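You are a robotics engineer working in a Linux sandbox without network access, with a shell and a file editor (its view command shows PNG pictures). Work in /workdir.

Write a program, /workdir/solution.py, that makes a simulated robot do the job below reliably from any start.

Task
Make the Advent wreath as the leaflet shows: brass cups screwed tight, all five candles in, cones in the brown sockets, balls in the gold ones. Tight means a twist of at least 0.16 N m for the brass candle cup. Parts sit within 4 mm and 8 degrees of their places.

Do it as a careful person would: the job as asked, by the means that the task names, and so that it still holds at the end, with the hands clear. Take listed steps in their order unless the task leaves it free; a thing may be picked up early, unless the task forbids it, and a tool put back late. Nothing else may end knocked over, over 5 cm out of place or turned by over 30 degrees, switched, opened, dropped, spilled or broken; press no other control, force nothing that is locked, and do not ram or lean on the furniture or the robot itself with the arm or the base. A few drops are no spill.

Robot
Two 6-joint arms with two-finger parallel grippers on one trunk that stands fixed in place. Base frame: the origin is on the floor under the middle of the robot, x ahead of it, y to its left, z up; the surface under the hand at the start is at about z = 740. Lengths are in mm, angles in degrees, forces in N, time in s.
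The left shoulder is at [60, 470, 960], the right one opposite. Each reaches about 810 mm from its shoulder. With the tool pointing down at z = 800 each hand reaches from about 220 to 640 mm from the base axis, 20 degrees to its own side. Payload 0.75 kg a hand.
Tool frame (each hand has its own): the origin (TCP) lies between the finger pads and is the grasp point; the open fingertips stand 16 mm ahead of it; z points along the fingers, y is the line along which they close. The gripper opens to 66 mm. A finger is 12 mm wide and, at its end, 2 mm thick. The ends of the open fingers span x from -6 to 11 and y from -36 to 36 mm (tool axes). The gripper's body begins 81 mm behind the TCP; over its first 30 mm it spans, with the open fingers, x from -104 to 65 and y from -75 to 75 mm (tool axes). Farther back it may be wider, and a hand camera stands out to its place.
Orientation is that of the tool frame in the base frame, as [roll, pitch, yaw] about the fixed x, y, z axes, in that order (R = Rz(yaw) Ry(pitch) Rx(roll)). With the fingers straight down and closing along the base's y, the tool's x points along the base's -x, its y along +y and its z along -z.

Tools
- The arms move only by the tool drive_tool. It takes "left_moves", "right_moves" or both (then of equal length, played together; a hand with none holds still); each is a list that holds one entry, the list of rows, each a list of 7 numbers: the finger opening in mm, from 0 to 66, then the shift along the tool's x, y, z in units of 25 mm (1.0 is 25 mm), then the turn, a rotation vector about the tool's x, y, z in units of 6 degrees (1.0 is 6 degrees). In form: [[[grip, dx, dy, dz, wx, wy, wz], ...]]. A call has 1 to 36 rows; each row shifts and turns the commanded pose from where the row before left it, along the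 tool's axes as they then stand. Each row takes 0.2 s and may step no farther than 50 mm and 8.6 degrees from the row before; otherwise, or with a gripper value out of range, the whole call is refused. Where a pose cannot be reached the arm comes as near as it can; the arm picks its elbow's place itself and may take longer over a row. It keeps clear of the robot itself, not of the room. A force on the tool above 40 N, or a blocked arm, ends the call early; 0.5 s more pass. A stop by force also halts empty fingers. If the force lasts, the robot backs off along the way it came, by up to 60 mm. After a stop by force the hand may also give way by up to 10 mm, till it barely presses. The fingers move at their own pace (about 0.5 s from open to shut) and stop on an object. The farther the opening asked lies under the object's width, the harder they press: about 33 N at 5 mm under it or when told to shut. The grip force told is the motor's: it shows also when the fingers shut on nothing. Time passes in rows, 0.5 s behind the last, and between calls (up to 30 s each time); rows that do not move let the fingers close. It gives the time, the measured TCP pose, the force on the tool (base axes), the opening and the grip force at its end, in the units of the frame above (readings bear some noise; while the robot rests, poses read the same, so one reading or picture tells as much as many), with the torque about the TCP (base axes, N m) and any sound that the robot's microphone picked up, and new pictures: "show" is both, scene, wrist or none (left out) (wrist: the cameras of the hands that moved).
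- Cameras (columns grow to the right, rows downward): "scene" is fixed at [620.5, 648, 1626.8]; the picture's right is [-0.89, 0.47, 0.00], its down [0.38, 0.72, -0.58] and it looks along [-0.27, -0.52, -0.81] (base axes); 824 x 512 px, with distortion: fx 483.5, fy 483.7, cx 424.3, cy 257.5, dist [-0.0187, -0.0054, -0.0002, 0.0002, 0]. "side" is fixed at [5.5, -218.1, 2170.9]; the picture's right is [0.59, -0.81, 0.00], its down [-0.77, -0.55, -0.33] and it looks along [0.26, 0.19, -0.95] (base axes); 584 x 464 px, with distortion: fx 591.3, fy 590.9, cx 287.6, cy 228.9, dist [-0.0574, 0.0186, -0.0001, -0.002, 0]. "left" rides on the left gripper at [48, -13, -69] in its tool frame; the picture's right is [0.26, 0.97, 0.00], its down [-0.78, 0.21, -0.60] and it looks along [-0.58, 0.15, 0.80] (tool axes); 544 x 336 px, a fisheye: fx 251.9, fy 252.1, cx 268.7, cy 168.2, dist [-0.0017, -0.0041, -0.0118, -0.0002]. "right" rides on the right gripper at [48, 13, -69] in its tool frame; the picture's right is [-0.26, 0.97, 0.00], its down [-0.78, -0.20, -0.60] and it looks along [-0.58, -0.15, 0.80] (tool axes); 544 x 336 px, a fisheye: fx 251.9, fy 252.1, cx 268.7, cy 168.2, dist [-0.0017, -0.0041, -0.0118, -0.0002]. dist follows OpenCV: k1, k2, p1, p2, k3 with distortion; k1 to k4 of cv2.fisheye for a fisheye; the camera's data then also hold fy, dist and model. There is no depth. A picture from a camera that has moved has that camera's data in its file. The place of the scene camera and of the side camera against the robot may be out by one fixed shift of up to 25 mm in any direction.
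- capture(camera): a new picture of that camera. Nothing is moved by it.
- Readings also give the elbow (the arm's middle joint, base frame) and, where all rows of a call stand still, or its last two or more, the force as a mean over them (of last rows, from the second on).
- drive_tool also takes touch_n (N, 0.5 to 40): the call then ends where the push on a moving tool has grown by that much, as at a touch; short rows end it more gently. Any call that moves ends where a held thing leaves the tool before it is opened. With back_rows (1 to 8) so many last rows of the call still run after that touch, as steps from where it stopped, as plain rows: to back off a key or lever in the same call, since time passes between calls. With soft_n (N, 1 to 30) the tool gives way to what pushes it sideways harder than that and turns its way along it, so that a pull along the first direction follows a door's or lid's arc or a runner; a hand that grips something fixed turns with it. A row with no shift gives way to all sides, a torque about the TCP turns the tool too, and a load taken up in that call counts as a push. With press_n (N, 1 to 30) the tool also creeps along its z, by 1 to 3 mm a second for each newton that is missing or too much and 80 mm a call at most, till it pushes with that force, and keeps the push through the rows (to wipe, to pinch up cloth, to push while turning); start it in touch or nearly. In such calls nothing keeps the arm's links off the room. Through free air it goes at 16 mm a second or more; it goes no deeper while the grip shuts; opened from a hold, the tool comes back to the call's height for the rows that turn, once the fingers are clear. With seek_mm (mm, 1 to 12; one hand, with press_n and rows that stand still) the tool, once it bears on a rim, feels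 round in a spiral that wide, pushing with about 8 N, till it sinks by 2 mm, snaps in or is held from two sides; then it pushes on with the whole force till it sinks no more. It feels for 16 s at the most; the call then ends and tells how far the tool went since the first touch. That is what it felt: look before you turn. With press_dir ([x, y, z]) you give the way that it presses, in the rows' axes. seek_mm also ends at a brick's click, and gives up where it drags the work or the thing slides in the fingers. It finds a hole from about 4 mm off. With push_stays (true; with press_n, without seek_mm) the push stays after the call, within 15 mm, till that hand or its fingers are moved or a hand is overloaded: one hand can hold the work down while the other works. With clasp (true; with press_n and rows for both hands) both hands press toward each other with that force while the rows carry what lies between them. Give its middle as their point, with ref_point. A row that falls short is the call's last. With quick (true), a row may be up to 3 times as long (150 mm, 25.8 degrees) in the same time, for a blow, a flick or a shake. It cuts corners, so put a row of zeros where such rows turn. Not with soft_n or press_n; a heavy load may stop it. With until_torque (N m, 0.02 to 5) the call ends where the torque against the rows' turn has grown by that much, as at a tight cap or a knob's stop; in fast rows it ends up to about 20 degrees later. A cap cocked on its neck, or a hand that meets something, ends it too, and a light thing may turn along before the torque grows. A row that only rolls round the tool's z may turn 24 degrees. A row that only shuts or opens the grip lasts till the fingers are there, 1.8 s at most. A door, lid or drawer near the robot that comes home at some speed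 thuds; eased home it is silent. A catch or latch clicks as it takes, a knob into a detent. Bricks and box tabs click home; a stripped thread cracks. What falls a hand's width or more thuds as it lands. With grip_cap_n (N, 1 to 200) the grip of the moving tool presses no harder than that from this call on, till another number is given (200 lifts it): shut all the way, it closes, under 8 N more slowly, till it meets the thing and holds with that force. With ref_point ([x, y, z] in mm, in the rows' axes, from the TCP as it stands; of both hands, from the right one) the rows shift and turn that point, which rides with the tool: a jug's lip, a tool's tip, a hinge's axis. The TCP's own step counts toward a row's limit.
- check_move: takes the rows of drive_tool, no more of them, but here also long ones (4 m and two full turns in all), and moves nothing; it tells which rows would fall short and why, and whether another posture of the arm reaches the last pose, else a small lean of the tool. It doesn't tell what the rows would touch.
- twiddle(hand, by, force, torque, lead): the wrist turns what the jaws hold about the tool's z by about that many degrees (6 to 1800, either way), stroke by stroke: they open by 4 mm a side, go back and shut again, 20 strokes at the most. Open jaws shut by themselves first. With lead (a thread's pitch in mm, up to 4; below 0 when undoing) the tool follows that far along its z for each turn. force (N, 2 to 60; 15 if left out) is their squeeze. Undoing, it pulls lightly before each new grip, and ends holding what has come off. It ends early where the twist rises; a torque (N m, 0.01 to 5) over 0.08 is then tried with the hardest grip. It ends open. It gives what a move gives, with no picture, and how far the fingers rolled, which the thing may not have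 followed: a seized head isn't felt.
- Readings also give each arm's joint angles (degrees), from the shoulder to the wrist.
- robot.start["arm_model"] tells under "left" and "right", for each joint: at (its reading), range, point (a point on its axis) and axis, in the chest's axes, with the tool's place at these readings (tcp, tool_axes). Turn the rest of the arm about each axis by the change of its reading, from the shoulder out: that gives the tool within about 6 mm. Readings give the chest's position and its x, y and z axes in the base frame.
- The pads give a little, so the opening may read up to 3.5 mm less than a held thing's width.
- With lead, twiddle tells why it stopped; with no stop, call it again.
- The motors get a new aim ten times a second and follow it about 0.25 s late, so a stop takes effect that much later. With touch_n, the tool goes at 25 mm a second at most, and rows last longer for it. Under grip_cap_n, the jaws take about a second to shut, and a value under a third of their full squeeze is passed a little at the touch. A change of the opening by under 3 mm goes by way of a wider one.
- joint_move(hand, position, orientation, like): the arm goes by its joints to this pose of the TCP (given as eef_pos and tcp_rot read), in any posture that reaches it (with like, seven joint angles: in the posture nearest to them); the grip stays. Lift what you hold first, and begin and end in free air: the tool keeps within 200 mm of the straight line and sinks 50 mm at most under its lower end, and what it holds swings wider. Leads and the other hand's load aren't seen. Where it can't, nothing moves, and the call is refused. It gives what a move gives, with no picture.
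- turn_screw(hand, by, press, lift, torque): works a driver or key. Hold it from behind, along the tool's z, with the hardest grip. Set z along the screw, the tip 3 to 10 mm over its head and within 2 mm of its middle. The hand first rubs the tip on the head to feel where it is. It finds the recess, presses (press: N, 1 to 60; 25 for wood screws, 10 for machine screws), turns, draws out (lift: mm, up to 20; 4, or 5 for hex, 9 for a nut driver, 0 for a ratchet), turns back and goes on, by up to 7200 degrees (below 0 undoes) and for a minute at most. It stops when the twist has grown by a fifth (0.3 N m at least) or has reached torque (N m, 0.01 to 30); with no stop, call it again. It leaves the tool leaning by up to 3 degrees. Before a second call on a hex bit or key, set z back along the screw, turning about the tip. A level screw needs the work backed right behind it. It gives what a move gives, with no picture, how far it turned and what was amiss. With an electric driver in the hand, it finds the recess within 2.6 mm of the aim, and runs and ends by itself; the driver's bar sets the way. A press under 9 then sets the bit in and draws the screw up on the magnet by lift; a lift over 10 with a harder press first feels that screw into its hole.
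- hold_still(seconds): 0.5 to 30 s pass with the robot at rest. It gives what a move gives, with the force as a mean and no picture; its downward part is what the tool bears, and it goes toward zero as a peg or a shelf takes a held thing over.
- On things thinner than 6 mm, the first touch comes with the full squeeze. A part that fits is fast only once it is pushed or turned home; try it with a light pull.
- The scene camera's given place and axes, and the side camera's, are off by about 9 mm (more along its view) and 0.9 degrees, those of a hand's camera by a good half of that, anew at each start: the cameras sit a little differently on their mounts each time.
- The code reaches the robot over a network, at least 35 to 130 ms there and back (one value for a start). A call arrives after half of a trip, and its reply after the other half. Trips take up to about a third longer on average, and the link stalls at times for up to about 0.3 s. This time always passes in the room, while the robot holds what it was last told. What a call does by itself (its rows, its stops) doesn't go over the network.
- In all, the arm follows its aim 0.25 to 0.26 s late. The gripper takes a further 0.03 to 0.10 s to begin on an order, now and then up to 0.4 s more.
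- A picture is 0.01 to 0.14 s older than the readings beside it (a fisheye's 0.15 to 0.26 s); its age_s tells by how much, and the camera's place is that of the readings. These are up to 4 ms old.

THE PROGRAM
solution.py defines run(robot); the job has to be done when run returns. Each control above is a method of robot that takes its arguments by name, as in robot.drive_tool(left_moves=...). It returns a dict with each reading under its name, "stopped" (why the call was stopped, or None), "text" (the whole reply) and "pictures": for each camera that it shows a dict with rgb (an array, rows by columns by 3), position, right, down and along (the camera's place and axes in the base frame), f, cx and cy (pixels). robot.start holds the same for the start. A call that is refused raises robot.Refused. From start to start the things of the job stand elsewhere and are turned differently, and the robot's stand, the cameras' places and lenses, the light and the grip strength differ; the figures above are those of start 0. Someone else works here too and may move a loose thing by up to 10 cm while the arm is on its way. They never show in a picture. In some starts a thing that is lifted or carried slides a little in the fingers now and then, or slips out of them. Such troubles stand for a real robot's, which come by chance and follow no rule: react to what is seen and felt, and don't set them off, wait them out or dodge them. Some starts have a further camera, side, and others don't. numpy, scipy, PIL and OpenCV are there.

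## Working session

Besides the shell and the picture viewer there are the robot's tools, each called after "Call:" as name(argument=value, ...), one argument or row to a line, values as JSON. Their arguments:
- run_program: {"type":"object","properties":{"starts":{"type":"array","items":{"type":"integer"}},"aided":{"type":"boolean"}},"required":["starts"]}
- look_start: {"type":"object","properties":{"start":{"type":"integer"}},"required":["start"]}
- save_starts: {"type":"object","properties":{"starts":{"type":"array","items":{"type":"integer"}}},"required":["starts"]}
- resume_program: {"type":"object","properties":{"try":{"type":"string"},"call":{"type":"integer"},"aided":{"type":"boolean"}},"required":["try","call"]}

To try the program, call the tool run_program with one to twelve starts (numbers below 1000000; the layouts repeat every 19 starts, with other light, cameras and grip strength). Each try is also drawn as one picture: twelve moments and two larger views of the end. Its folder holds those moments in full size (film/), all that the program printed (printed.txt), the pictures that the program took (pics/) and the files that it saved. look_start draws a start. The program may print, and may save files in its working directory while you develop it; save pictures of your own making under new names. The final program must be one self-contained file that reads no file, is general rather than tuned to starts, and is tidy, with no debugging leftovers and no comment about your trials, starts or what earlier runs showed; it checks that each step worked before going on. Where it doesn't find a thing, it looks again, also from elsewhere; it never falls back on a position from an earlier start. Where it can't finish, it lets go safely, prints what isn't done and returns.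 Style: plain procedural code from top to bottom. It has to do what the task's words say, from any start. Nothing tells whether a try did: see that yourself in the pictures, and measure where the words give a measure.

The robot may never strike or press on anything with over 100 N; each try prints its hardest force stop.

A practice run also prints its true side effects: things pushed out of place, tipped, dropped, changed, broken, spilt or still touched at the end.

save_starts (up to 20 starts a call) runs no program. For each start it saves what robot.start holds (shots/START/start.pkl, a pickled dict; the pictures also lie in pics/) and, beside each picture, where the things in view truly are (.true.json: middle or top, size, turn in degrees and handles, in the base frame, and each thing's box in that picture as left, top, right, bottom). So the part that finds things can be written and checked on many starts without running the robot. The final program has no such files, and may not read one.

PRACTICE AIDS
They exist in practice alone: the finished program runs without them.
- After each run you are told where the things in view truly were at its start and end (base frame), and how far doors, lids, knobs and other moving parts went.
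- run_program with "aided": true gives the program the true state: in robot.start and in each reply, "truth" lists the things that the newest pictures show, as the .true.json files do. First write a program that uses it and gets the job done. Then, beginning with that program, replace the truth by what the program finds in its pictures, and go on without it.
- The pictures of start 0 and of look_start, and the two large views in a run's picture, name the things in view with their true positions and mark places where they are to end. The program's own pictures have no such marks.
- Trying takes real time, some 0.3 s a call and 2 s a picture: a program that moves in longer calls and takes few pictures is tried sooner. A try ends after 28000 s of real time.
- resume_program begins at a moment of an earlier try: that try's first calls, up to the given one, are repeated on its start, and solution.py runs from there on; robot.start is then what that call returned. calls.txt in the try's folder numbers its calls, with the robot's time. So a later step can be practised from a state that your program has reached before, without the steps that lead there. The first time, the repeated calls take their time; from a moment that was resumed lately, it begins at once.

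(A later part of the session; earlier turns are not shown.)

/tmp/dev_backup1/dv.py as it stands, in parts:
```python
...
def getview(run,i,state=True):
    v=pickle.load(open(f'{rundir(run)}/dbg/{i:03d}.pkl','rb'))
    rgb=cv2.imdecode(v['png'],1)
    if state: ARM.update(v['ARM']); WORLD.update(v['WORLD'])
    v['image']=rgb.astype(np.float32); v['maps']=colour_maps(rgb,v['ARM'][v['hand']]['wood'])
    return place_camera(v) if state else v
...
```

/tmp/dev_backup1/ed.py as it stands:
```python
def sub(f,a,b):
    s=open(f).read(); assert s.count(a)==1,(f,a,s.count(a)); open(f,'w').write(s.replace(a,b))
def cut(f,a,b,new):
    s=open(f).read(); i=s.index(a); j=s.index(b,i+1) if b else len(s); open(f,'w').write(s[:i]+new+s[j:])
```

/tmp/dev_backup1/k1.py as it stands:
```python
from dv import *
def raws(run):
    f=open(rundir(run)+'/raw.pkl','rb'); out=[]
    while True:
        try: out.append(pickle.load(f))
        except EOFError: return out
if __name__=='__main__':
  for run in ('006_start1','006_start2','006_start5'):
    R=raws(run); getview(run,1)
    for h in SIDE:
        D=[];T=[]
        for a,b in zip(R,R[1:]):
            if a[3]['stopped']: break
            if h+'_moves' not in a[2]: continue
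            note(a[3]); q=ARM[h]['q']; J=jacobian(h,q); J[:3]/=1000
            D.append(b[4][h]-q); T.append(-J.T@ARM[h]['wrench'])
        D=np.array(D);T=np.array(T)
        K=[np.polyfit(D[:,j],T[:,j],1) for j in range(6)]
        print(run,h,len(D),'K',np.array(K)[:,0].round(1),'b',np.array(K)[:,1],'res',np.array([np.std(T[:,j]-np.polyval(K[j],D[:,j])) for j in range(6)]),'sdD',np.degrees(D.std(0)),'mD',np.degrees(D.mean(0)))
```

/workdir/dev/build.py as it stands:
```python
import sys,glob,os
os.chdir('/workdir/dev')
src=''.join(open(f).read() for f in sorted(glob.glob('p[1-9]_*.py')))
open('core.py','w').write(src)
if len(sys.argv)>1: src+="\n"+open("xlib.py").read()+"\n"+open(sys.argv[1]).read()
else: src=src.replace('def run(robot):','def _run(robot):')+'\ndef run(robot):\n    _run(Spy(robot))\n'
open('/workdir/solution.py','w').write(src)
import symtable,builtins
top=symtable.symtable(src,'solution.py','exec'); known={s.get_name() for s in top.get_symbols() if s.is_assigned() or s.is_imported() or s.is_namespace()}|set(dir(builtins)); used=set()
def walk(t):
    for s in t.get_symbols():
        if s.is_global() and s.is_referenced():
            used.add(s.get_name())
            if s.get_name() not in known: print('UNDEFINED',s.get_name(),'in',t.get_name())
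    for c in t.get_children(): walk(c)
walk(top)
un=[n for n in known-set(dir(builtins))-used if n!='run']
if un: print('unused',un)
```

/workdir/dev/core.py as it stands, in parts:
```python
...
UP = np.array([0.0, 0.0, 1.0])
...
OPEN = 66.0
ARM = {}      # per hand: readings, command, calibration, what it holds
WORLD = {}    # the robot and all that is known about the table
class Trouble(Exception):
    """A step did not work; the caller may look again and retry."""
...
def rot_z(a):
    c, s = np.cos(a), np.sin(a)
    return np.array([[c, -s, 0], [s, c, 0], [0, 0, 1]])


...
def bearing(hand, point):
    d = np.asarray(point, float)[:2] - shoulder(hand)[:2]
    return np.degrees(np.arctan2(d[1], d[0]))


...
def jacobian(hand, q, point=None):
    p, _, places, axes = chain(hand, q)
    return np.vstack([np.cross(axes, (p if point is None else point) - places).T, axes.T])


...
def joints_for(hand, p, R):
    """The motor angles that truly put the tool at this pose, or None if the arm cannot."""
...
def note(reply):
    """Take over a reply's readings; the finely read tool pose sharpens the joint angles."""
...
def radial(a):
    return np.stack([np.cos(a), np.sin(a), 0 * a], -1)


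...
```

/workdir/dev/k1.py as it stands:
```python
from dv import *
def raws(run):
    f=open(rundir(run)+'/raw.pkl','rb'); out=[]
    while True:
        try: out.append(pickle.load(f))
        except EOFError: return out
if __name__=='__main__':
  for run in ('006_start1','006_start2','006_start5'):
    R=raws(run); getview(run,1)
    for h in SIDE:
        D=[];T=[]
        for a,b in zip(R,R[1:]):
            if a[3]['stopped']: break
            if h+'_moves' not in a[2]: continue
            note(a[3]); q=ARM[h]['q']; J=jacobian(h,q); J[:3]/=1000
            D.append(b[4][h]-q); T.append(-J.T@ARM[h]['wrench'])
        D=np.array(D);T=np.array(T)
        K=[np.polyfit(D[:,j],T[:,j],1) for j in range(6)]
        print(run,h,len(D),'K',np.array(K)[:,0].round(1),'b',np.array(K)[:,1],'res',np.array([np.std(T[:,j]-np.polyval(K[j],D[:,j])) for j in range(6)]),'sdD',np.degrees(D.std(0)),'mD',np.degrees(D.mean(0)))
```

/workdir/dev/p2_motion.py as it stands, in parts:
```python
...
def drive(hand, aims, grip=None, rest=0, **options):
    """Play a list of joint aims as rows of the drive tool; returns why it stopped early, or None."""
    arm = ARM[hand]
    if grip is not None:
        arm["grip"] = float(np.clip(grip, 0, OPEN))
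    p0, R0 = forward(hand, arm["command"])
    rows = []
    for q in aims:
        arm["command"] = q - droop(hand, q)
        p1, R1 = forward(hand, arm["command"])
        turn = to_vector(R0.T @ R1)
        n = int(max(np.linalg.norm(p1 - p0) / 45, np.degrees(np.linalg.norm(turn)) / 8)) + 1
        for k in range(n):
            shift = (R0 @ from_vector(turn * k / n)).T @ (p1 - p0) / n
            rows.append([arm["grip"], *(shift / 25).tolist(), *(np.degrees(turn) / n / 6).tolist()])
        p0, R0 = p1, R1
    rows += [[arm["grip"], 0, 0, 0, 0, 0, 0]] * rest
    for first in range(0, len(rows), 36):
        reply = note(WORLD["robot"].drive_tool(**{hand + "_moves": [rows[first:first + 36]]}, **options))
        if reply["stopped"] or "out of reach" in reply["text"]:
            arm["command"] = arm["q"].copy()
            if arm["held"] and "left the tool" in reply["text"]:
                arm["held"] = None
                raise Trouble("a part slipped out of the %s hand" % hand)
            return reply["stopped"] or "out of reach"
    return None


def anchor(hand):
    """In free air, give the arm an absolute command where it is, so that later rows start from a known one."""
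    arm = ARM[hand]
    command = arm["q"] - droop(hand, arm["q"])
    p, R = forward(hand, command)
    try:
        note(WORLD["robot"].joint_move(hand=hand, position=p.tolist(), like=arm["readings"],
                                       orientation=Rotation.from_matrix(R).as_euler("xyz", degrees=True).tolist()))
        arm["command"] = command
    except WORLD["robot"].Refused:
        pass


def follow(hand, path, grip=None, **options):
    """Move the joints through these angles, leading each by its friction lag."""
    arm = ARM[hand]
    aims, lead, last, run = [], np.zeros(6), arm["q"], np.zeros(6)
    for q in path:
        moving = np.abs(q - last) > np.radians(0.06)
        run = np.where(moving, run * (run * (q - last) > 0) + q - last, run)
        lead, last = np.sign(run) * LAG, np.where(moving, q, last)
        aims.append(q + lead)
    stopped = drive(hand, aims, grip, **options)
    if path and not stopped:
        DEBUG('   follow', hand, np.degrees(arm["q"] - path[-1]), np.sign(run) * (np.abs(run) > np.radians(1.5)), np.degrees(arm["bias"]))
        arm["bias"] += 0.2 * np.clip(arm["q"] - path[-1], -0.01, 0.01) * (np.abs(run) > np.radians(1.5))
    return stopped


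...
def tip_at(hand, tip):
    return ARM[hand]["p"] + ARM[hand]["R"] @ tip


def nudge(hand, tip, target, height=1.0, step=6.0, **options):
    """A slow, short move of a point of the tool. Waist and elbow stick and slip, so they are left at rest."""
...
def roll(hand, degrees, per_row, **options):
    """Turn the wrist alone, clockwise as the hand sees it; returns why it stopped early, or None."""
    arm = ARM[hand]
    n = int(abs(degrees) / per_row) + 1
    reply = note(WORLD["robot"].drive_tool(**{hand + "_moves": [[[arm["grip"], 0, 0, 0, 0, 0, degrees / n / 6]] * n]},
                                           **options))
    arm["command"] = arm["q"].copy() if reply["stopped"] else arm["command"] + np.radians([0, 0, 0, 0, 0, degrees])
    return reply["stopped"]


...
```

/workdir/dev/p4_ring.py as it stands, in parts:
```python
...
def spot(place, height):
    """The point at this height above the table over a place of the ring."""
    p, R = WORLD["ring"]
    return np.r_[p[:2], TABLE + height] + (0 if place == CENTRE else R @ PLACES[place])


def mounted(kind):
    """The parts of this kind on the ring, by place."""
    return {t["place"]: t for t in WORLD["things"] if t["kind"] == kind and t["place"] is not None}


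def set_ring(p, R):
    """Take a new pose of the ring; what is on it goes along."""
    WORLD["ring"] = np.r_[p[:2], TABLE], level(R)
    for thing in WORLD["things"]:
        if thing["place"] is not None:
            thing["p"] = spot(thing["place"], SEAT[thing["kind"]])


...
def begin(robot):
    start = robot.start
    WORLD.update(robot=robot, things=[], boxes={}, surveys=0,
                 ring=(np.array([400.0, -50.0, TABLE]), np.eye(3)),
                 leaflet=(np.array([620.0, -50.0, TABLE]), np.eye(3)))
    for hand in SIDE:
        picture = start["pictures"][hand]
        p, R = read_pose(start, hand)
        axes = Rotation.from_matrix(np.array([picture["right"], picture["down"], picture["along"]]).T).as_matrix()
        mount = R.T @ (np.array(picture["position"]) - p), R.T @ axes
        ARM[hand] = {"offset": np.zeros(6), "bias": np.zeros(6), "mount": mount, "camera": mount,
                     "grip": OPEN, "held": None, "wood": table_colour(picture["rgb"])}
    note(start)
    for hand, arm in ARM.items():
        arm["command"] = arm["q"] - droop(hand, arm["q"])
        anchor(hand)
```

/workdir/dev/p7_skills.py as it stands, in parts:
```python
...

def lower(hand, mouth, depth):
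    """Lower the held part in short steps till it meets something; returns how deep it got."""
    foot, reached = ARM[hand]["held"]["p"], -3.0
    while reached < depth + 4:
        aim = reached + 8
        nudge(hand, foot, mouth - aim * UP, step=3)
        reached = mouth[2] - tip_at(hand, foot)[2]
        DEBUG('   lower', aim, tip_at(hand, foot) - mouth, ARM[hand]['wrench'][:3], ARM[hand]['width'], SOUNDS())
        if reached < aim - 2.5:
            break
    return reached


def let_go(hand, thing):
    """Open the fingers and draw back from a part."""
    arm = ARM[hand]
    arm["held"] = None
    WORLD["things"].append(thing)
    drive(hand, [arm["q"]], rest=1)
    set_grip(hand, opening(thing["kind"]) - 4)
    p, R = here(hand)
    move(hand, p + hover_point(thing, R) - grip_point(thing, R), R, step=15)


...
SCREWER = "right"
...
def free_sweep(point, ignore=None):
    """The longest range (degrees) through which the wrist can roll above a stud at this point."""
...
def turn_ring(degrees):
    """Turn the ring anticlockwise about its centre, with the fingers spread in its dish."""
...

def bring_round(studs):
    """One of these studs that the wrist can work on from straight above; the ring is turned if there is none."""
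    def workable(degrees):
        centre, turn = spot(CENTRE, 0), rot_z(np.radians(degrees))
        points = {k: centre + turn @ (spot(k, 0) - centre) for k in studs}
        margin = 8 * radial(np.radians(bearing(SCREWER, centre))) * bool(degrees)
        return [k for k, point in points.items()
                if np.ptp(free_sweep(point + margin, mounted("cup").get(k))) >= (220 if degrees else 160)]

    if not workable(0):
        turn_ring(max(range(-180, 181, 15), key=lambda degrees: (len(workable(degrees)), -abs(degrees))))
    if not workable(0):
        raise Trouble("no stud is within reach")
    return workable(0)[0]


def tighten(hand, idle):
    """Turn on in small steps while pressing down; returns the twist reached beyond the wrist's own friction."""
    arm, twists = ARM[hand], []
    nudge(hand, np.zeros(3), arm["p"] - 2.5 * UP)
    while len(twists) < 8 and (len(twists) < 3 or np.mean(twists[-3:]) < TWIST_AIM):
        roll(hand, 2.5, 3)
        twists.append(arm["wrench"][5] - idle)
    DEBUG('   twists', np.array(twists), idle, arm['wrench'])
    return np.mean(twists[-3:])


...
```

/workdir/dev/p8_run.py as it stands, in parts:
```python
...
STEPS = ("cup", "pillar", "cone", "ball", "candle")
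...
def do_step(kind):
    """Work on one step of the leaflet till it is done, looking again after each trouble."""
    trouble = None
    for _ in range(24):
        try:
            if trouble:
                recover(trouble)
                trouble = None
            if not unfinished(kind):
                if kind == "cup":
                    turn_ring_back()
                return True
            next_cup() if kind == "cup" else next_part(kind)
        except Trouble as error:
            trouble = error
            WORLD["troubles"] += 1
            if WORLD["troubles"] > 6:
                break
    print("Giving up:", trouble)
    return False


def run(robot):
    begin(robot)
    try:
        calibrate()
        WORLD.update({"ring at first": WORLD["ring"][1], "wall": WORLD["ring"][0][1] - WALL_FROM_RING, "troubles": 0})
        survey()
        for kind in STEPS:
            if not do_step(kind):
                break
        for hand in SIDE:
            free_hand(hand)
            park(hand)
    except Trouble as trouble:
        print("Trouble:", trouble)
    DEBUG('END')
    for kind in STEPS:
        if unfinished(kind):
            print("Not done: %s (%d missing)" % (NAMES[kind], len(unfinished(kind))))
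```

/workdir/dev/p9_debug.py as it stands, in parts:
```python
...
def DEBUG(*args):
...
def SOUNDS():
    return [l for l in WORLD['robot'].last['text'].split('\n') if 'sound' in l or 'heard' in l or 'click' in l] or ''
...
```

```bash
cd /workdir/dev; cat > k2.py <<'E'
from k1 import *
import sys
run=sys.argv[1]; a,b=int(sys.argv[2]),int(sys.argv[3]); h=sys.argv[4] if len(sys.argv)>4 else 'right'
R=raws(run); getview(run,1)
prev=None
for x,y in zip(R,R[1:]):
    if not a<=x[0]<=b or (h+'_moves' not in x[2] and x[2].get('hand')!=h): continue
    note(x[3]); q=ARM[h]['q']; J=jacobian(h,q); J[:3]/=1000
    cmd=x[4][h]
    tau=-J.T@ARM[h]['wrench']
    print(x[0],'t%.1f'%x[3]['t'],len(x[2].get(h+'_moves',[[]])[0]),'dq',np.degrees(q-prev).round(2) if prev is not None else '', 'cmd-q',np.degrees(cmd-q).round(2),'tau',tau.round(2),ARM[h]['wrench'][:3], 'S' if x[3]['stopped'] else '')
    prev=q.copy()
E
python3 k2.py 013_start3 186 266 | sed -E 's/ +/ /g; s/\[ /[/g'; grep follow /workdir/runs/013_start3/debug.txt | sed -n '40,60p' | sed -E 's/ +/ /g; s/\[ /[/g'
```

```text
186 t270.9 9 dq cmd-q [0.44 0.45 -0.56 -1.03 0.28 2.24] tau [0.04 -0.25 -1.34 0.06 -0.78 0.03] [-2.4 -3. 0.6] 
187 t271.9 2 dq [-0.01 0.04 -0.03 0.39 -0.39 -0.7 ] cmd-q [0.15 -0.97 0.33 -0.85 0.13 1.34] tau [0.44 -0.61 0.53 0.13 0.52 -0.02] [2.7 1.6 -2.2] 
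189 t273.4 3 dq [-0.16 2.78 0.78 -0.51 -2.71 0.91] cmd-q [-0.22 0.4 0.48 -0.94 -0.17 1.88] tau [-0.23 0.1 0.19 -0.05 0.04 0.03] [0. 0.7 0.2] 
190 t274.4 2 dq [-0.01 -0.06 0.14 0.52 -0.62 -0.72] cmd-q [0.16 -0.78 0.18 -0.98 0.4 1.47] tau [0.15 -0.46 1.34 0.02 0.95 -0.01] [3.7 3.7 -2.8] 
192 t275.7 2 dq [-0.01 0.44 0.02 -0.35 -0.86 -0.67] cmd-q [0.15 0.52 0.32 -1.11 0.18 1.43] tau [-0.23 0.46 0.42 -0.16 0.12 -0.06] [-0.2 0.8 0.9] 
193 t276.5 1 dq [-0.06 -0.03 1.53 0.47 -1.77 -1.18] cmd-q [-0.31 -0.07 0.54 -0.75 0.12 1.41] tau [-0.02 0.53 1.45 -0.04 0.69 -0. ] [2.4 2.8 0. ] 
194 t277.4 1 dq [-0.06 -0.02 0.16 0.05 0.22 -0.77] cmd-q [0.21 -0.81 0.17 -1.26 -0.29 1.53] tau [0.25 -1.14 -0.16 -0.01 0.21 -0.09] [1.4 1. -3.2] 
195 t278.2 1 dq [0.01 -0.12 -0.02 -0.03 -0.47 -0.68] cmd-q [0.13 -0.71 0.35 -1. -0.35 1.43] tau [0.3 -0.78 0.54 0.04 0.52 -0.04] [2.6 2. -2.9] 
196 t279.5 3 dq [-0.03 0.4 -0.01 0.1 -1.38 -0.93] cmd-q [0.17 0.6 0.35 -1.06 0.2 1.68] tau [-0.07 0.29 -0.07 -0.11 -0.17 -0.08] [-0.7 -0.3 1.1] 
197 t280.5 2 dq [0. -1.22 0.03 -0.14 1.41 -0.43] cmd-q [0.14 -0.91 0.3 -0.81 0.21 1.18] tau [-0.12 -0.84 0.4 -0.13 0.52 -0.08] [1.5 2.4 -3.1] 
198 t281.5 2 dq [-0.01 -0. -0.01 0.69 -0.31 -1.16] cmd-q [0.15 -0.82 0.34 -1.15 0.09 1.92] tau [-0.62 -0.72 0.69 -0.2 0.56 -0.04] [1.3 3.8 -2.8] 
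200 t282.8 2 dq [0.02 0.87 -2. -1.36 3.43 6.09] cmd-q [0.54 0.49 -0.28 -0.89 0.18 2.39] tau [0.03 -0.69 -1.93 0.05 -0.95 0.03] [-3.2 -3.8 0. ] 
201 t283.8 2 dq [-0.03 0.27 -0.06 0.26 -0.6 -0.81] cmd-q [0.17 0.7 0.36 -0.91 0.08 1.68] tau [0.12 0.85 0.68 0.03 0.16 -0.01] [0.6 0.3 1.8] 
202 t284.8 2 dq [-0.02 0.14 0.05 0.22 -0.1 -0.59] cmd-q [0.16 0.58 0.26 -0.99 0.5 1.46] tau [-0.19 0.79 0.64 -0.09 0.14 -0.04] [0. 0.8 1.7] 
203 t285.9 2 dq [0.02 0.26 0.01 0.12 0.1 -0.77] cmd-q [0.12 0.3 0.29 -1.03 0.33 1.64] tau [-0.11 0.33 -0.13 -0.06 -0.2 -0.04] [-0.9 -0.5 1.2] 
204 t286.8 1 dq [-0.02 0.02 0.01 -0.26 -0.14 -0.91] cmd-q [0.16 0.27 0.29 -0.77 0.46 1.78] tau [-0.51 0.3 -0.08 -0.15 -0.12 -0.02] [-1.5 0.2 0.9] 
205 t288.2 4 dq [-0.04 0.83 -0.01 0.04 -0.91 -1.02] cmd-q [0.18 0.56 0.32 -0.67 0.2 1.89] tau [0.1 1.14 0.13 0.17 -0.26 0.08] [-0.8 -1.5 3.3] 
206 t289.2 2 dq [0.01 -1.14 0.01 0.42 1.3 -0.85] cmd-q [0.14 -1.01 0.28 -0.74 0.3 1.72] tau [0.14 -0.61 0.57 0.04 0.58 -0.02] [2.1 2. -2.6] 
207 t290.2 2 dq [-0.04 -0.11 0.04 0.57 -0.48 -1.09] cmd-q [0.18 -0.62 0.25 -1.1 0.32 1.96] tau [-0.04 -0.18 1.42 -0.06 0.88 -0.01] [3.2 3.8 -2. ] 
209 t291.5 1 dq [-0.6 -0.6 1.88 0.73 -1.86 -1.43] cmd-q [0.15 -0.86 0.49 -1.01 0.09 1.62] tau [0.17 -0.61 1.3 -0.05 0.92 -0.05] [3.8 3.8 -3.2] 
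210 t292.3 1 dq [-0.01 -0.01 0.04 0.91 -0.22 -0.74] cmd-q [0.15 0.33 0.22 -0.96 -0.09 1.61] tau [0.12 0.24 0.1 0.03 -0.03 -0.03] [0.1 -0.2 0.7] 
211 t293.1 1 dq [-0. 0. 0. -0.17 -0.09 -0.55] cmd-q [0.14 0.31 0.25 -0.9 0.2 1.42] tau [0.19 -0.16 -0.41 -0.06 -0.2 -0.1 ] [-0.5 -0.9 0. ] 
212 t293.9 1 dq [-0.01 0.02 -0.01 0.28 0.14 -0.91] cmd-q [0.15 0.29 0.26 -1.14 0.05 1.78] tau [-0. 0.1 -0.08 -0.03 -0.04 -0.03] [-0.4 -0.3 0.3] 
213 t295.4 4 dq [-0.03 0.63 0.03 0.11 -1.37 -0.98] cmd-q [0.17 0.81 0.22 -1.08 0.27 1.85] tau [-0.25 0.43 0.47 -0.11 0.1 -0.01] [0.1 1. 0.9] 
214 t296.5 2 dq [-0.06 -1.48 0.25 -0.02 1.4 -1.15] cmd-q [0.2 -0.46 -0.01 -1. 0.24 2.02] tau [0.01 -0.37 0.98 -0.03 0.73 0. ] [2.5 2.8 -2.3] 
215 t297.5 2 dq [-0.1 -0.26 0.37 0.18 -0.52 -0.64] cmd-q [0.24 -0.44 -0.13 -0.7 0.36 1.51] tau [-0.46 -0.72 1. -0.19 0.8 -0.03] [2.2 4.2 -3.3] 
217 t298.8 2 dq [0.71 1.22 -2.01 -3.37 2.84 12.72] cmd-q [0.75 0.86 -0.99 -0.98 0.72 2.22] tau [0.28 -0.79 -2.18 0.14 -1.03 0.04] [-3.2 -4.7 -0.1] 
218 t299.8 2 dq [0.03 0.57 -0.04 0.83 -1.11 -0.45] cmd-q [0.11 0.47 0.17 -0.82 0.03 1.43] tau [-0.31 0.3 -0.24 -0.08 -0.25 0. ] [-1.4 -0.5 1.2] 
219 t300.6 1 dq [-0. 0.13 0. -0.3 0.39 -0.66] cmd-q [0.15 0.35 0.13 -0.77 -0.06 1.65] tau [-0.56 -0.42 -1.29 -0.15 -0.64 0.02] [-3.2 -1.7 0.1] 
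220 t301.4 1 dq [-0.03 0.03 -0.06 0.32 -0.28 -0.86] cmd-q [0.17 0.32 0.19 -1.03 -0.01 1.84] tau [0.14 -0.12 -0.44 0.03 -0.29 -0.02] [-0.5 -1. 0.3] 
221 t302.3 1 dq [-0. -0.01 0.03 0.26 -0.05 -0.8 ] cmd-q [0.14 0.36 0.11 -1.15 0.37 1.78] tau [-0.33 0.26 0.09 -0.13 0. -0.04] [-0.8 0.4 0.6] 
222 t303.7 4 dq [-0.03 0.7 0.05 0.08 -1.11 -0.73] cmd-q [0.18 0.77 0.09 -1.14 0.28 1.72] tau [0.23 0.89 0.54 0.05 0.06 -0.03] [0.4 -0.2 2.1] 
223 t304.7 2 dq [0.05 -1.49 0.01 -0.16 1.29 -0.18] cmd-q [0.09 -0.47 0.11 -0.88 0.31 1.16] tau [-0.48 -0.73 1.15 -0.32 0.96 -0.12] [2.3 4.7 -3.6] 
224 t305.7 2 dq [-0.04 -0.02 0.01 0.47 0.15 -0.91] cmd-q [0.18 -0.59 0.11 -1.07 -0.19 1.89] tau [-0.02 -0.84 0.26 -0.02 0.45 -0.01] [1.5 1.8 -2.9] 
226 t307.0 2 dq [-0.03 0.39 0.03 0.18 0.1 -0.65] cmd-q [0.17 0.68 0.1 -0.96 0.16 1.64] tau [-0.2 0.37 -0.03 -0.1 -0.12 -0.06] [-1. -0.2 1.1] 
227 t307.9 1 dq [-0.02 0.03 -0.02 0.24 0.03 -0.8 ] cmd-q [0.16 0.64 0.15 -1.08 0.09 1.78] tau [-0.03 0.65 0.71 -0.07 0.19 -0.06] [0.6 1. 1.3] 
228 t308.8 1 dq [0.01 0.16 0. -0.37 0.34 -0.5 ] cmd-q [0.13 0.49 0.13 -0.61 -0.21 1.48] tau [-0.2 -0.08 -0.6 -0.05 -0.33 -0.02] [-1.6 -1. 0.4] 
229 t309.6 1 dq [-0.02 -0.04 0.06 0.42 -0.44 -0.44] cmd-q [0.16 0.53 0.07 -0.81 -0.02 1.42] tau [-0.12 0.04 0.11 -0.04 0.02 -0.02] [0. 0.5 0.1] 
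230 t311.0 4 dq [-0.03 1. -0.05 -0.03 -1.06 -0.96] cmd-q [0.17 0.62 0.19 -0.85 0.04 1.94] tau [-0.49 0.51 -0.22 -0.16 -0.23 0.02] [-2. -0.6 1.6] 
231 t312.0 2 dq [-0.13 -1.05 0.05 0.12 1.28 -1.07] cmd-q [0.28 -1.02 0.08 -0.91 0.24 2.05] tau [-0.02 -1.33 -0.13 -0.08 0.37 -0.05] [1.2 1.6 -4. ] 
232 t313.1 2 dq [-0.01 -0.04 -0.03 0.42 0.04 -0.91] cmd-q [0.15 -0.57 0.16 -1.01 -0.09 1.9 ] tau [0.28 -0.64 -0.44 0.07 -0.04 -0.04] [0.2 -0.6 -1.5] 
234 t314.1 1 dq [-0.05 0.14 0.01 -0.9 -0.33 -0.75] cmd-q [0.19 0.48 0.12 -0.73 -0.02 1.73] tau [0.22 -0.1 -0.63 0.05 -0.34 -0.02] [-0.9 -1.7 0.4] 
235 t314.9 1 dq [-0.01 0.05 -0. 0.02 -0.07 0.06] cmd-q [0.15 0.42 0.14 -0.37 0.28 0.92] tau [0.2 0.36 0.48 0.01 0.17 -0.03] [0.9 0.4 0.6] 
236 t315.8 1 dq [-0.02 0.01 0.01 0.03 -0.01 -0.03] cmd-q [0.16 0.42 0.12 -0.39 0.3 1.01] tau [0.27 0.45 0.32 0.05 0.03 -0.02] [0.6 -0.2 1.1] 
237 t316.6 1 dq [0.01 0.01 -0. -0.03 -0.01 0.02] cmd-q [0.13 0.4 0.13 -0.32 0.28 0.96] tau [-0.36 0.51 0.09 -0.11 -0.13 0.01] [-1. 0.1 1.5] 
238 t318.0 4 dq [-0.01 0.8 0.05 0.44 -1.06 -0.88] cmd-q [0.16 0.72 0.09 -0.73 0.18 1.86] tau [-0.12 1.07 -0.06 0.05 -0.43 0.07] [-1.4 -1.4 3.5] 
239 t319.0 2 dq [-0.04 -1.23 -0.05 0.21 1.13 -0.84] cmd-q [0.18 -0.79 0.17 -1.11 0.37 1.83] tau [-0.23 -0.75 0.9 -0.11 0.74 0. ] [2.5 3.6 -3.2] 
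240 t320.5 4 dq [0.53 -2.33 -1.21 -2.55 4.66 12.7 ] cmd-q [0.6 0.29 -0.97 -0.85 0.81 2.27] tau [-0.18 -0.55 -1.08 0.03 -0.45 0.06] [-1.9 -1.7 -0.7] 
241 t321.5 2 dq [-0.01 -0.02 -0.12 0.09 -0.01 -0.76] cmd-q [0.16 -0.58 0.1 -0.72 0.08 1.86] tau [0.2 -0.87 0.25 0.06 0.41 0.01] [2.1 1.6 -2.7] 
243 t323.0 3 dq [-0.06 2.13 1.37 0.73 -4.22 0.64] cmd-q [0.15 0.56 0.18 -0.9 0.28 1.83] tau [-0.09 0.64 0.77 -0.04 0.23 0.02] [0.8 1.1 1.2] 
244 t324.0 2 dq [-0. 0.03 -0.04 0.35 -0.19 -0.18] cmd-q [0.15 -0.53 0.05 -0.97 0.33 1.28] tau [0.05 -0.24 1.43 -0.03 0.91 -0.04] [3.4 3.8 -2.2] 
246 t325.3 2 dq [-0.01 0.67 0.13 -0.32 -0.87 -0.1 ] cmd-q [0.15 0.49 -0.11 -1. 0.44 1.2 ] tau [-0.19 0.6 0.2 -0.13 -0.1 -0.06] [-0.7 0.1 1.7] 
247 t326.1 1 dq [0.02 0.08 -0.08 0.02 0.37 -0.29] cmd-q [0.12 0.35 0.1 -0.99 0.13 1.38] tau [-0.09 0.36 -0.71 0.01 -0.5 -0.01] [-2.2 -2.1 1.8] 
248 t326.9 1 dq [-0.04 0.06 0.04 -0.1 -0.18 -0.36] cmd-q [0.18 0.33 -0.02 -0.92 0.18 1.45] tau [-0.37 0.03 -0.69 -0.24 -0.44 -0.12] [-2.3 -0.9 0.9] 
249 t327.7 1 dq [0.03 -0.02 -0.02 0.27 0.38 -0.77] cmd-q [0.11 -0.49 0.03 -1.06 0.11 1.87] tau [0.28 -1.03 -0.59 0.09 -0.02 -0.03] [0.4 -0.4 -2.5] 
250 t329.1 4 dq [-0.04 0.71 -0.04 -0.13 -1.26 -0.28] cmd-q [0.18 0.75 0.07 -0.91 0.11 1.38] tau [0.58 1.51 0.07 0.08 -0.49 -0.09] [-0.7 -2.5 4.8] 
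251 t330.0 1 dq [0.02 -0.85 -0.04 0.34 1.21 -0.79] cmd-q [0.12 -1.1 0.05 -1.18 0.36 1.89] tau [-0.03 -1.22 -0.05 0.03 0.36 -0. ] [1.3 1.6 -3.7] 
252 t331.0 2 dq [-0.11 -0.04 -0.01 0.56 -0.01 -1.12] cmd-q [0.25 -0.47 0.02 -1.18 0.15 2.22] tau [-0.2 -0.56 -0.24 -0.09 0.05 -0.06] [-0.3 0.6 -1.5] 
254 t332.0 1 dq [-0. 0.15 0.03 -0.33 -0.16 -0.07] cmd-q [0.15 0.54 -0.01 -0.74 0.17 1.17] tau [-0.23 -0.17 -0.81 -0.14 -0.48 -0.08] [-2. -1.2 0.5] 
255 t332.9 1 dq [-0.01 0.09 0.07 -0.02 -0.12 -0.08] cmd-q [0.15 0.44 -0.05 -0.51 0.49 1.18] tau [-0.44 -0.07 -0.84 -0.13 -0.48 -0.02] [-2.5 -1.2 0.7] 
256 t333.7 1 dq [-0. 0.23 -0.08 0.03 0.43 -0.01] cmd-q [0.14 0.18 0.1 -0.51 -0.03 1.11] tau [0.25 -0.11 -1.12 0.09 -0.61 -0.03] [-1.9 -2.9 0.9] 
257 t334.9 3 dq [-0.14 0.62 0.06 0.19 -1.15 -0.25] cmd-q [0.29 0.72 -0.03 -0.65 0.07 1.35] tau [0.39 1.7 -0.04 0.11 -0.61 -0.04] [-1.4 -2.8 5.5] 
258 t335.9 2 dq [0.01 -0.87 -0.08 0.44 1.05 -0.48] cmd-q [0.13 -1.15 0.09 -0.76 0.34 1.58] tau [-0.04 -1.27 -0.16 0.01 0.3 0. ] [1.1 1.4 -3.7] 
259 t336.9 2 dq [0.01 -0.08 0.01 0.48 0.04 -0.85] cmd-q [0.14 -0.43 0. -1.11 0.1 1.94] tau [-0.26 -0.96 -1.21 -0.08 -0.46 -0.04] [-1.9 -1.1 -1.5] 
261 t338.0 1 dq [-0.05 0.03 -0. -0.97 -0.15 -0.31] cmd-q [0.19 0.46 0.02 -1.03 0.42 1.4 ] tau [-0.18 0.23 -0.13 -0.2 -0.17 -0.09] [-1. -0.2 0.9] 
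262 t338.8 1 dq [-0.03 0.08 -0.02 -0.04 0.03 -0.1 ] cmd-q [0.17 0.38 0.04 -0.85 0.4 1.2 ] tau [-0.19 -0.02 -0.67 -0.17 -0.4 -0.1 ] [-1.9 -1.1 0.7] 
263 t339.6 1 dq [0.02 0.09 0.02 0.16 -0.05 -0.7 ] cmd-q [0.13 0.31 -0. -0.94 0.49 1.8 ] tau [0. 0.49 -0.06 -0.07 -0.2 -0.06] [-0.8 -0.7 1.6] 
264 t340.4 1 dq [0.02 -0. -0.1 -0.21 0.58 -0.02] cmd-q [0.12 -0.51 0.11 -0.72 0.01 1.12] tau [0.17 -1.14 -0.99 -0.02 -0.23 -0.08] [-0.6 -1. -2.4] 
265 t341.9 4 dq [-0.06 1.11 -0.03 0.37 -1.25 -0.38] cmd-q [0.2 0.37 0.05 -0.89 0.11 1.48] tau [-0.25 -0.14 -0.92 -0.08 -0.56 -0.03] [-2.2 -1.5 0.8] 
266 t343.1 3 dq [-0.08 0.14 -0.06 0.21 0.03 -0.85] cmd-q [0.23 1.1 0.09 -1.08 -0.61 1.95] tau [-0.29 3.16 -0.68 -0.06 -1.48 -0.05] [-5.6 -5.1 10.8] 
c113 t158 follow right [0.67 0.05 -0.49 -0.11 0.35 0.18] [1. 1. -1. -0. 1. 0.] [-0.15 -0.17 0.17 -0. -0.16 -0.07]
c116 t161 follow right [0.31 -0.14 0.06 -0.2 -0.11 0.28] [-0. 0. 1. 0. -1. -0.] [-0.03 -0.16 0.07 -0. -0.09 -0.07]
c132 t175 follow right [-0.03 0.57 -0.39 0.06 0.02 0. ] [0. -1. -1. 0. 1. 0.] [-0.03 -0.16 0.08 -0. -0.11 -0.07]
c135 t178 follow right [0.2 0.33 -0.18 -0.16 0.08 0.32] [-0. -1. 1. 0. -1. -0.] [-0.03 -0.04 0.01 -0. -0.1 -0.07]
c138 t180 follow right [0.18 0.09 -0.29 -0.06 0.35 0.3 ] [-0. -0. -0. 0. 0. -0.] [-0.03 0.02 -0.03 -0. -0.09 -0.07]
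c139 t181 follow right [0.14 -0.07 -0.62 -0.11 0.58 0.35] [-0. 1. 1. 0. -1. -0.] [-0.03 0.02 -0.03 -0. -0.09 -0.07]
c168 t250 follow right [0.01 -0.75 -0.65 0.07 -0.25 -0.67] [0. -1. -1. 0. 1. 0.] [-0.03 0.01 -0.15 -0. 0.03 -0.07]
c171 t256 follow right [-0.64 0.24 -1.08 1.74 0.19 -2.25] [-1. 1. 1. 0. -1. -1.] [-0.03 -0.1 -0.26 -0. -0.02 -0.07]
c174 t258 follow right [-0.18 -0.02 -0.74 1.84 -0.06 -2.34] [0. 0. 0. -1. 0. 1.] [-0.15 -0.06 -0.37 -0. 0.01 -0.18]
c175 t259 follow right [0.03 0.03 -1.06 1.66 0.37 -2.1 ] [0. 1. 1. -1. -1. 1.] [-0.15 -0.06 -0.37 0.11 0.01 -0.3 ]
c178 t261 follow right [0.26 0.25 -1. 1.32 -0. -1.4 ] [-0. -0. 1. 0. -1. -0.] [-0.15 -0.05 -0.49 0.23 0.09 -0.41]
c179 t262 follow right [0.03 0.27 -1.21 1.9 0.55 -2.08] [-0. -0. 1. 0. -0. -0.] [-0.15 -0.05 -0.6 0.23 0.09 -0.41]
c180 t263 follow right [0.14 0.28 -1.01 1.89 0.39 -1.97] [-0. -0. 1. 0. -0. -0.] [-0.15 -0.05 -0.72 0.23 0.09 -0.41]
c181 t264 follow right [0.23 0.38 -1.06 1.69 0.47 -1.83] [-0. -0. 0. 0. -0. -0.] [-0.15 -0.05 -0.83 0.23 0.09 -0.41]
c183 t267 follow right [-0.1 0.36 -0.81 1.65 0.49 -2.25] [0. -1. -0. -1. 1. 1.] [-0.15 -0.05 -0.83 0.23 0.09 -0.41]
c186 t271 follow right [0.03 -0.86 0.47 0.58 -0.66 -1.46] [1. 1. -1. -1. -0. 1.] [-0.15 0.02 -0.83 0.34 0.19 -0.53]
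c189 t273 follow right [0.04 -0.7 0.33 0.39 -0.2 -0.99] [-0. 1. 0. -0. -1. 1.] [-0.14 -0.09 -0.74 0.46 0.19 -0.64]
c193 t276 follow right [0.13 -0.11 0.28 0.39 -0.45 -0.91] [-0. 0. 0. 0. -0. -0.] [-0.14 -0.21 -0.74 0.46 0.15 -0.75]
c200 t283 follow right [-0.08 -0.69 0.13 0.33 -0.28 -1.39] [0. 1. -1. -1. 1. 1.] [-0.14 -0.21 -0.74 0.46 0.15 -0.75]
c209 t292 follow right [-0.33 -0.51 0.3 0.59 -0.37 -1.01] [-0. -0. 1. 0. -0. -0.] [-0.14 -0.32 -0.71 0.52 0.09 -0.87]
c217 t299 follow right [-0.29 -0.94 0.75 0.36 -0.76 -1.1 ] [0. 1. -1. -1. 1. 1.] [-0.14 -0.32 -0.65 0.52 0.09 -0.87]
```

```bash
cd /workdir/dev; grep follow /workdir/runs/013_start0/debug.txt | sed -n '36,62p' | sed -E 's/ +/ /g; s/\[ /[/g' | cut -c1-70; grep -n stopped /workdir/runs/013_start0/replies.txt | cut -c1-40 | head -3
cat > e1.py <<'E'
from ed import *
sub('p2_motion.py','''            arm["command"] = arm["q"].copy()
            if arm["held"]''','''            arm.update(command=arm["q"].copy(), adrift=True)
            if arm["held"]''')
sub('p2_motion.py','''        arm["command"] = command
    except''','''        arm.update(command=command, adrift=False)
    except''')
sub('p2_motion.py','''    arm["command"] = arm["q"].copy() if reply["stopped"] else arm["command"] + np.radians([0, 0, 0, 0, 0, degrees])
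''','''    arm["command"] = arm["command"] + np.radians([0, 0, 0, 0, 0, degrees])
    if reply["stopped"]:
        arm.update(command=arm["q"].copy(), adrift=True)
''')
sub('p2_motion.py','''        arm["bias"] += 0.2 * np.clip(arm["q"] - path[-1], -0.01, 0.01) * (np.abs(run) > np.radians(1.5))
''','''        arm["bias"] += 0.2 * np.clip(arm["q"] - path[-1], -0.01, 0.01) * (np.abs(run) > np.radians(1.5)) * (not arm["adrift"])
''')
sub('p4_ring.py','''"grip": OPEN, "held": None,''','''"grip": OPEN, "held": None, "adrift": True,''')
sub('p6_plan.py','''    arm = ARM[hand]
    goal = joints_for(hand, p, R)
''','''    arm = ARM[hand]
    if arm["adrift"]:
        anchor(hand)
    goal = joints_for(hand, p, R)
''')
cut('p7_skills.py','def bring_round','def tighten','''def workable(studs, degrees):
    """Those of these studs that the wrist could work on from straight above, were the ring turned so far."""
    p, R = WORLD["ring"]
    set_ring(p + 8 * radial(np.radians(bearing(SCREWER, p))) * bool(degrees), rot_z(np.radians(degrees)) @ R)
    sweeps = {k: np.ptp(free_sweep(spot(k, 0), mounted("cup").get(k))) for k in studs}
    set_ring(p, R)
    return [k for k in studs if sweeps[k] >= (220 if degrees else 160)]


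def bring_round(studs):
    """One of these studs that can be worked on; the ring is turned if there is none."""
    if not workable(studs, 0):
        turn_ring(max(range(-180, 181, 15), key=lambda degrees: (len(workable(studs, degrees)), -abs(degrees))))
    if not workable(studs, 0):
        raise Trouble("no stud is within reach")
    return workable(studs, 0)[0]


''')
cut('p7_skills.py','def lower','def let_go','''def lower(hand, mouth, depth):
    """Lower the held part in short steps till it gets no farther; returns how deep that is."""
    foot, before = ARM[hand]["held"]["p"], -99.0
    reached = mouth[2] - tip_at(hand, foot)[2]
    while before + 2 < reached < depth + 4:
        nudge(hand, foot, mouth - (reached + 6) * UP, step=3)
        before, reached = reached, mouth[2] - tip_at(hand, foot)[2]
        DEBUG('   lower', tip_at(hand, foot) - mouth, ARM[hand]['wrench'][:3], ARM[hand]['width'], SOUNDS())
    return reached


''')
sub('p8_run.py','''        for kind in STEPS:
            if not do_step(kind):''','''        for kind in DEBUG_STEPS():
            if not do_step(kind):''')
sub('p8_run.py','WORLD["troubles"] > 6','WORLD["troubles"] > 2')
open('p9_debug.py','a').write('''
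def DEBUG_STEPS():
    try: return eval(open('/workdir/dev/steps.txt').read()).get(int(_os.getcwd().split('start')[-1]), STEPS)
    except Exception: return STEPS
''')
E
python3 e1.py; echo "{0:('cup','candle'),3:('cup','candle'),1:('pillar','cone','ball'),2:('pillar','ball','cone'),5:('ball','pillar','cone')}" > steps.txt; python3 build.py
```

```text
c98 t136 follow right [-0.19 0.07 -0.12 0. 0.73 -0.05] [-1. 1. 1. 0. -
c101 t139 follow right [-0.22 0.32 -0.19 0.05 0.63 -0.34] [0. 1. 1. -0
c106 t143 follow right [0.04 0.35 -0.08 -0.26 -0.25 0.46] [0. -1. -1. 
c109 t148 follow right [-0.08 -0.07 -0.19 0.1 0.38 -0.46] [1. 1. -1. -
c112 t150 follow right [0.08 -0.01 -0.05 -0.14 0.05 -0.01] [0. 0. 1. 0
c125 t162 follow right [0.09 0.53 -0.67 0.1 0.36 -0.03] [-0. -1. -0. -
c128 t164 follow right [-0.02 0.13 -0.12 0.05 -0.09 0.06] [0. -0. 0. -
c131 t166 follow right [0.03 -0.17 0.13 0.09 -0.46 0.05] [0. 1. 1. -0.
c160 t231 follow right [0.04 -1.09 -0.14 0.11 -0.3 -0.71] [0. -1. -0. 
c163 t237 follow right [-0.29 0.11 -2.49 1.06 1.13 -0.97] [-1. 1. 1. -
c166 t239 follow right [0.37 0.02 -2.2 1.08 0.63 -0.83] [0. 0. 1. -1. 
c167 t240 follow right [0.38 0.02 -2.39 0.74 0.88 -0.78] [-0. 1. -0. -
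c172 t245 follow right [0.01 2.1 -5.32 0.81 2.34 -0.5 ] [0. -1. -1. -0
c174 t249 follow right [0.18 0.04 0.02 -0.02 -0.37 -0.25] [1. -1. 1. 1
c177 t252 follow right [-0.2 0.17 -0.13 -0.12 -0.32 -0.13] [-1. -1. 1.
c180 t254 follow right [-0.15 -0.13 0.31 -0.11 -0.27 -0.15] [-1. 1. -1
c183 t257 follow right [-0.07 -0.11 0.16 0.01 -0.32 0.41] [-1. -1. 1. 
c186 t259 follow right [-0.12 -0.34 -0.03 -0.2 -0.14 -0.21] [-1. -1. 1
c189 t263 follow right [0.2 -0.19 0.14 0. -0.39 0.34] [1. -1. 1. -1. 0
c192 t266 follow right [0.05 -0.19 -0.06 0.01 -0.05 -0.25] [-0. -1. 1.
c193 t269 follow left [-0.39 -0.2 0.48 -0. -0.18 -0.14] [-1. 1. 1. -1.
c196 t271 follow left [-0.01 0.03 -0.07 0.24 -0.19 0.03] [1. -1. 1. -0
c199 t274 follow left [0.16 -0.25 0.08 -0.07 0.21 -0.1 ] [1. 1. -1. 1.
c202 t277 follow left [0.08 0.24 -0.31 0.06 0.13 -0.43] [1. -1. 1. 0. 
c205 t279 follow left [-0.58 -0.03 -0.26 -0.01 -0.09 -0.53] [1. -1. 1.
c208 t283 follow left [0.14 0.05 -0.06 -0.03 0.06 0.25] [-1. -1. 1. 1.
c211 t286 follow left [0.12 0.04 -0.03 -0. 0.23 0.36] [0. -1. 1. -1. -
111:c150 t222.6 drive_tool right {'right
167:c224 t321.5 drive_tool right {'right
238:c315 t481.7 drive_tool right {'right
unused ['_time', 'slices']
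```

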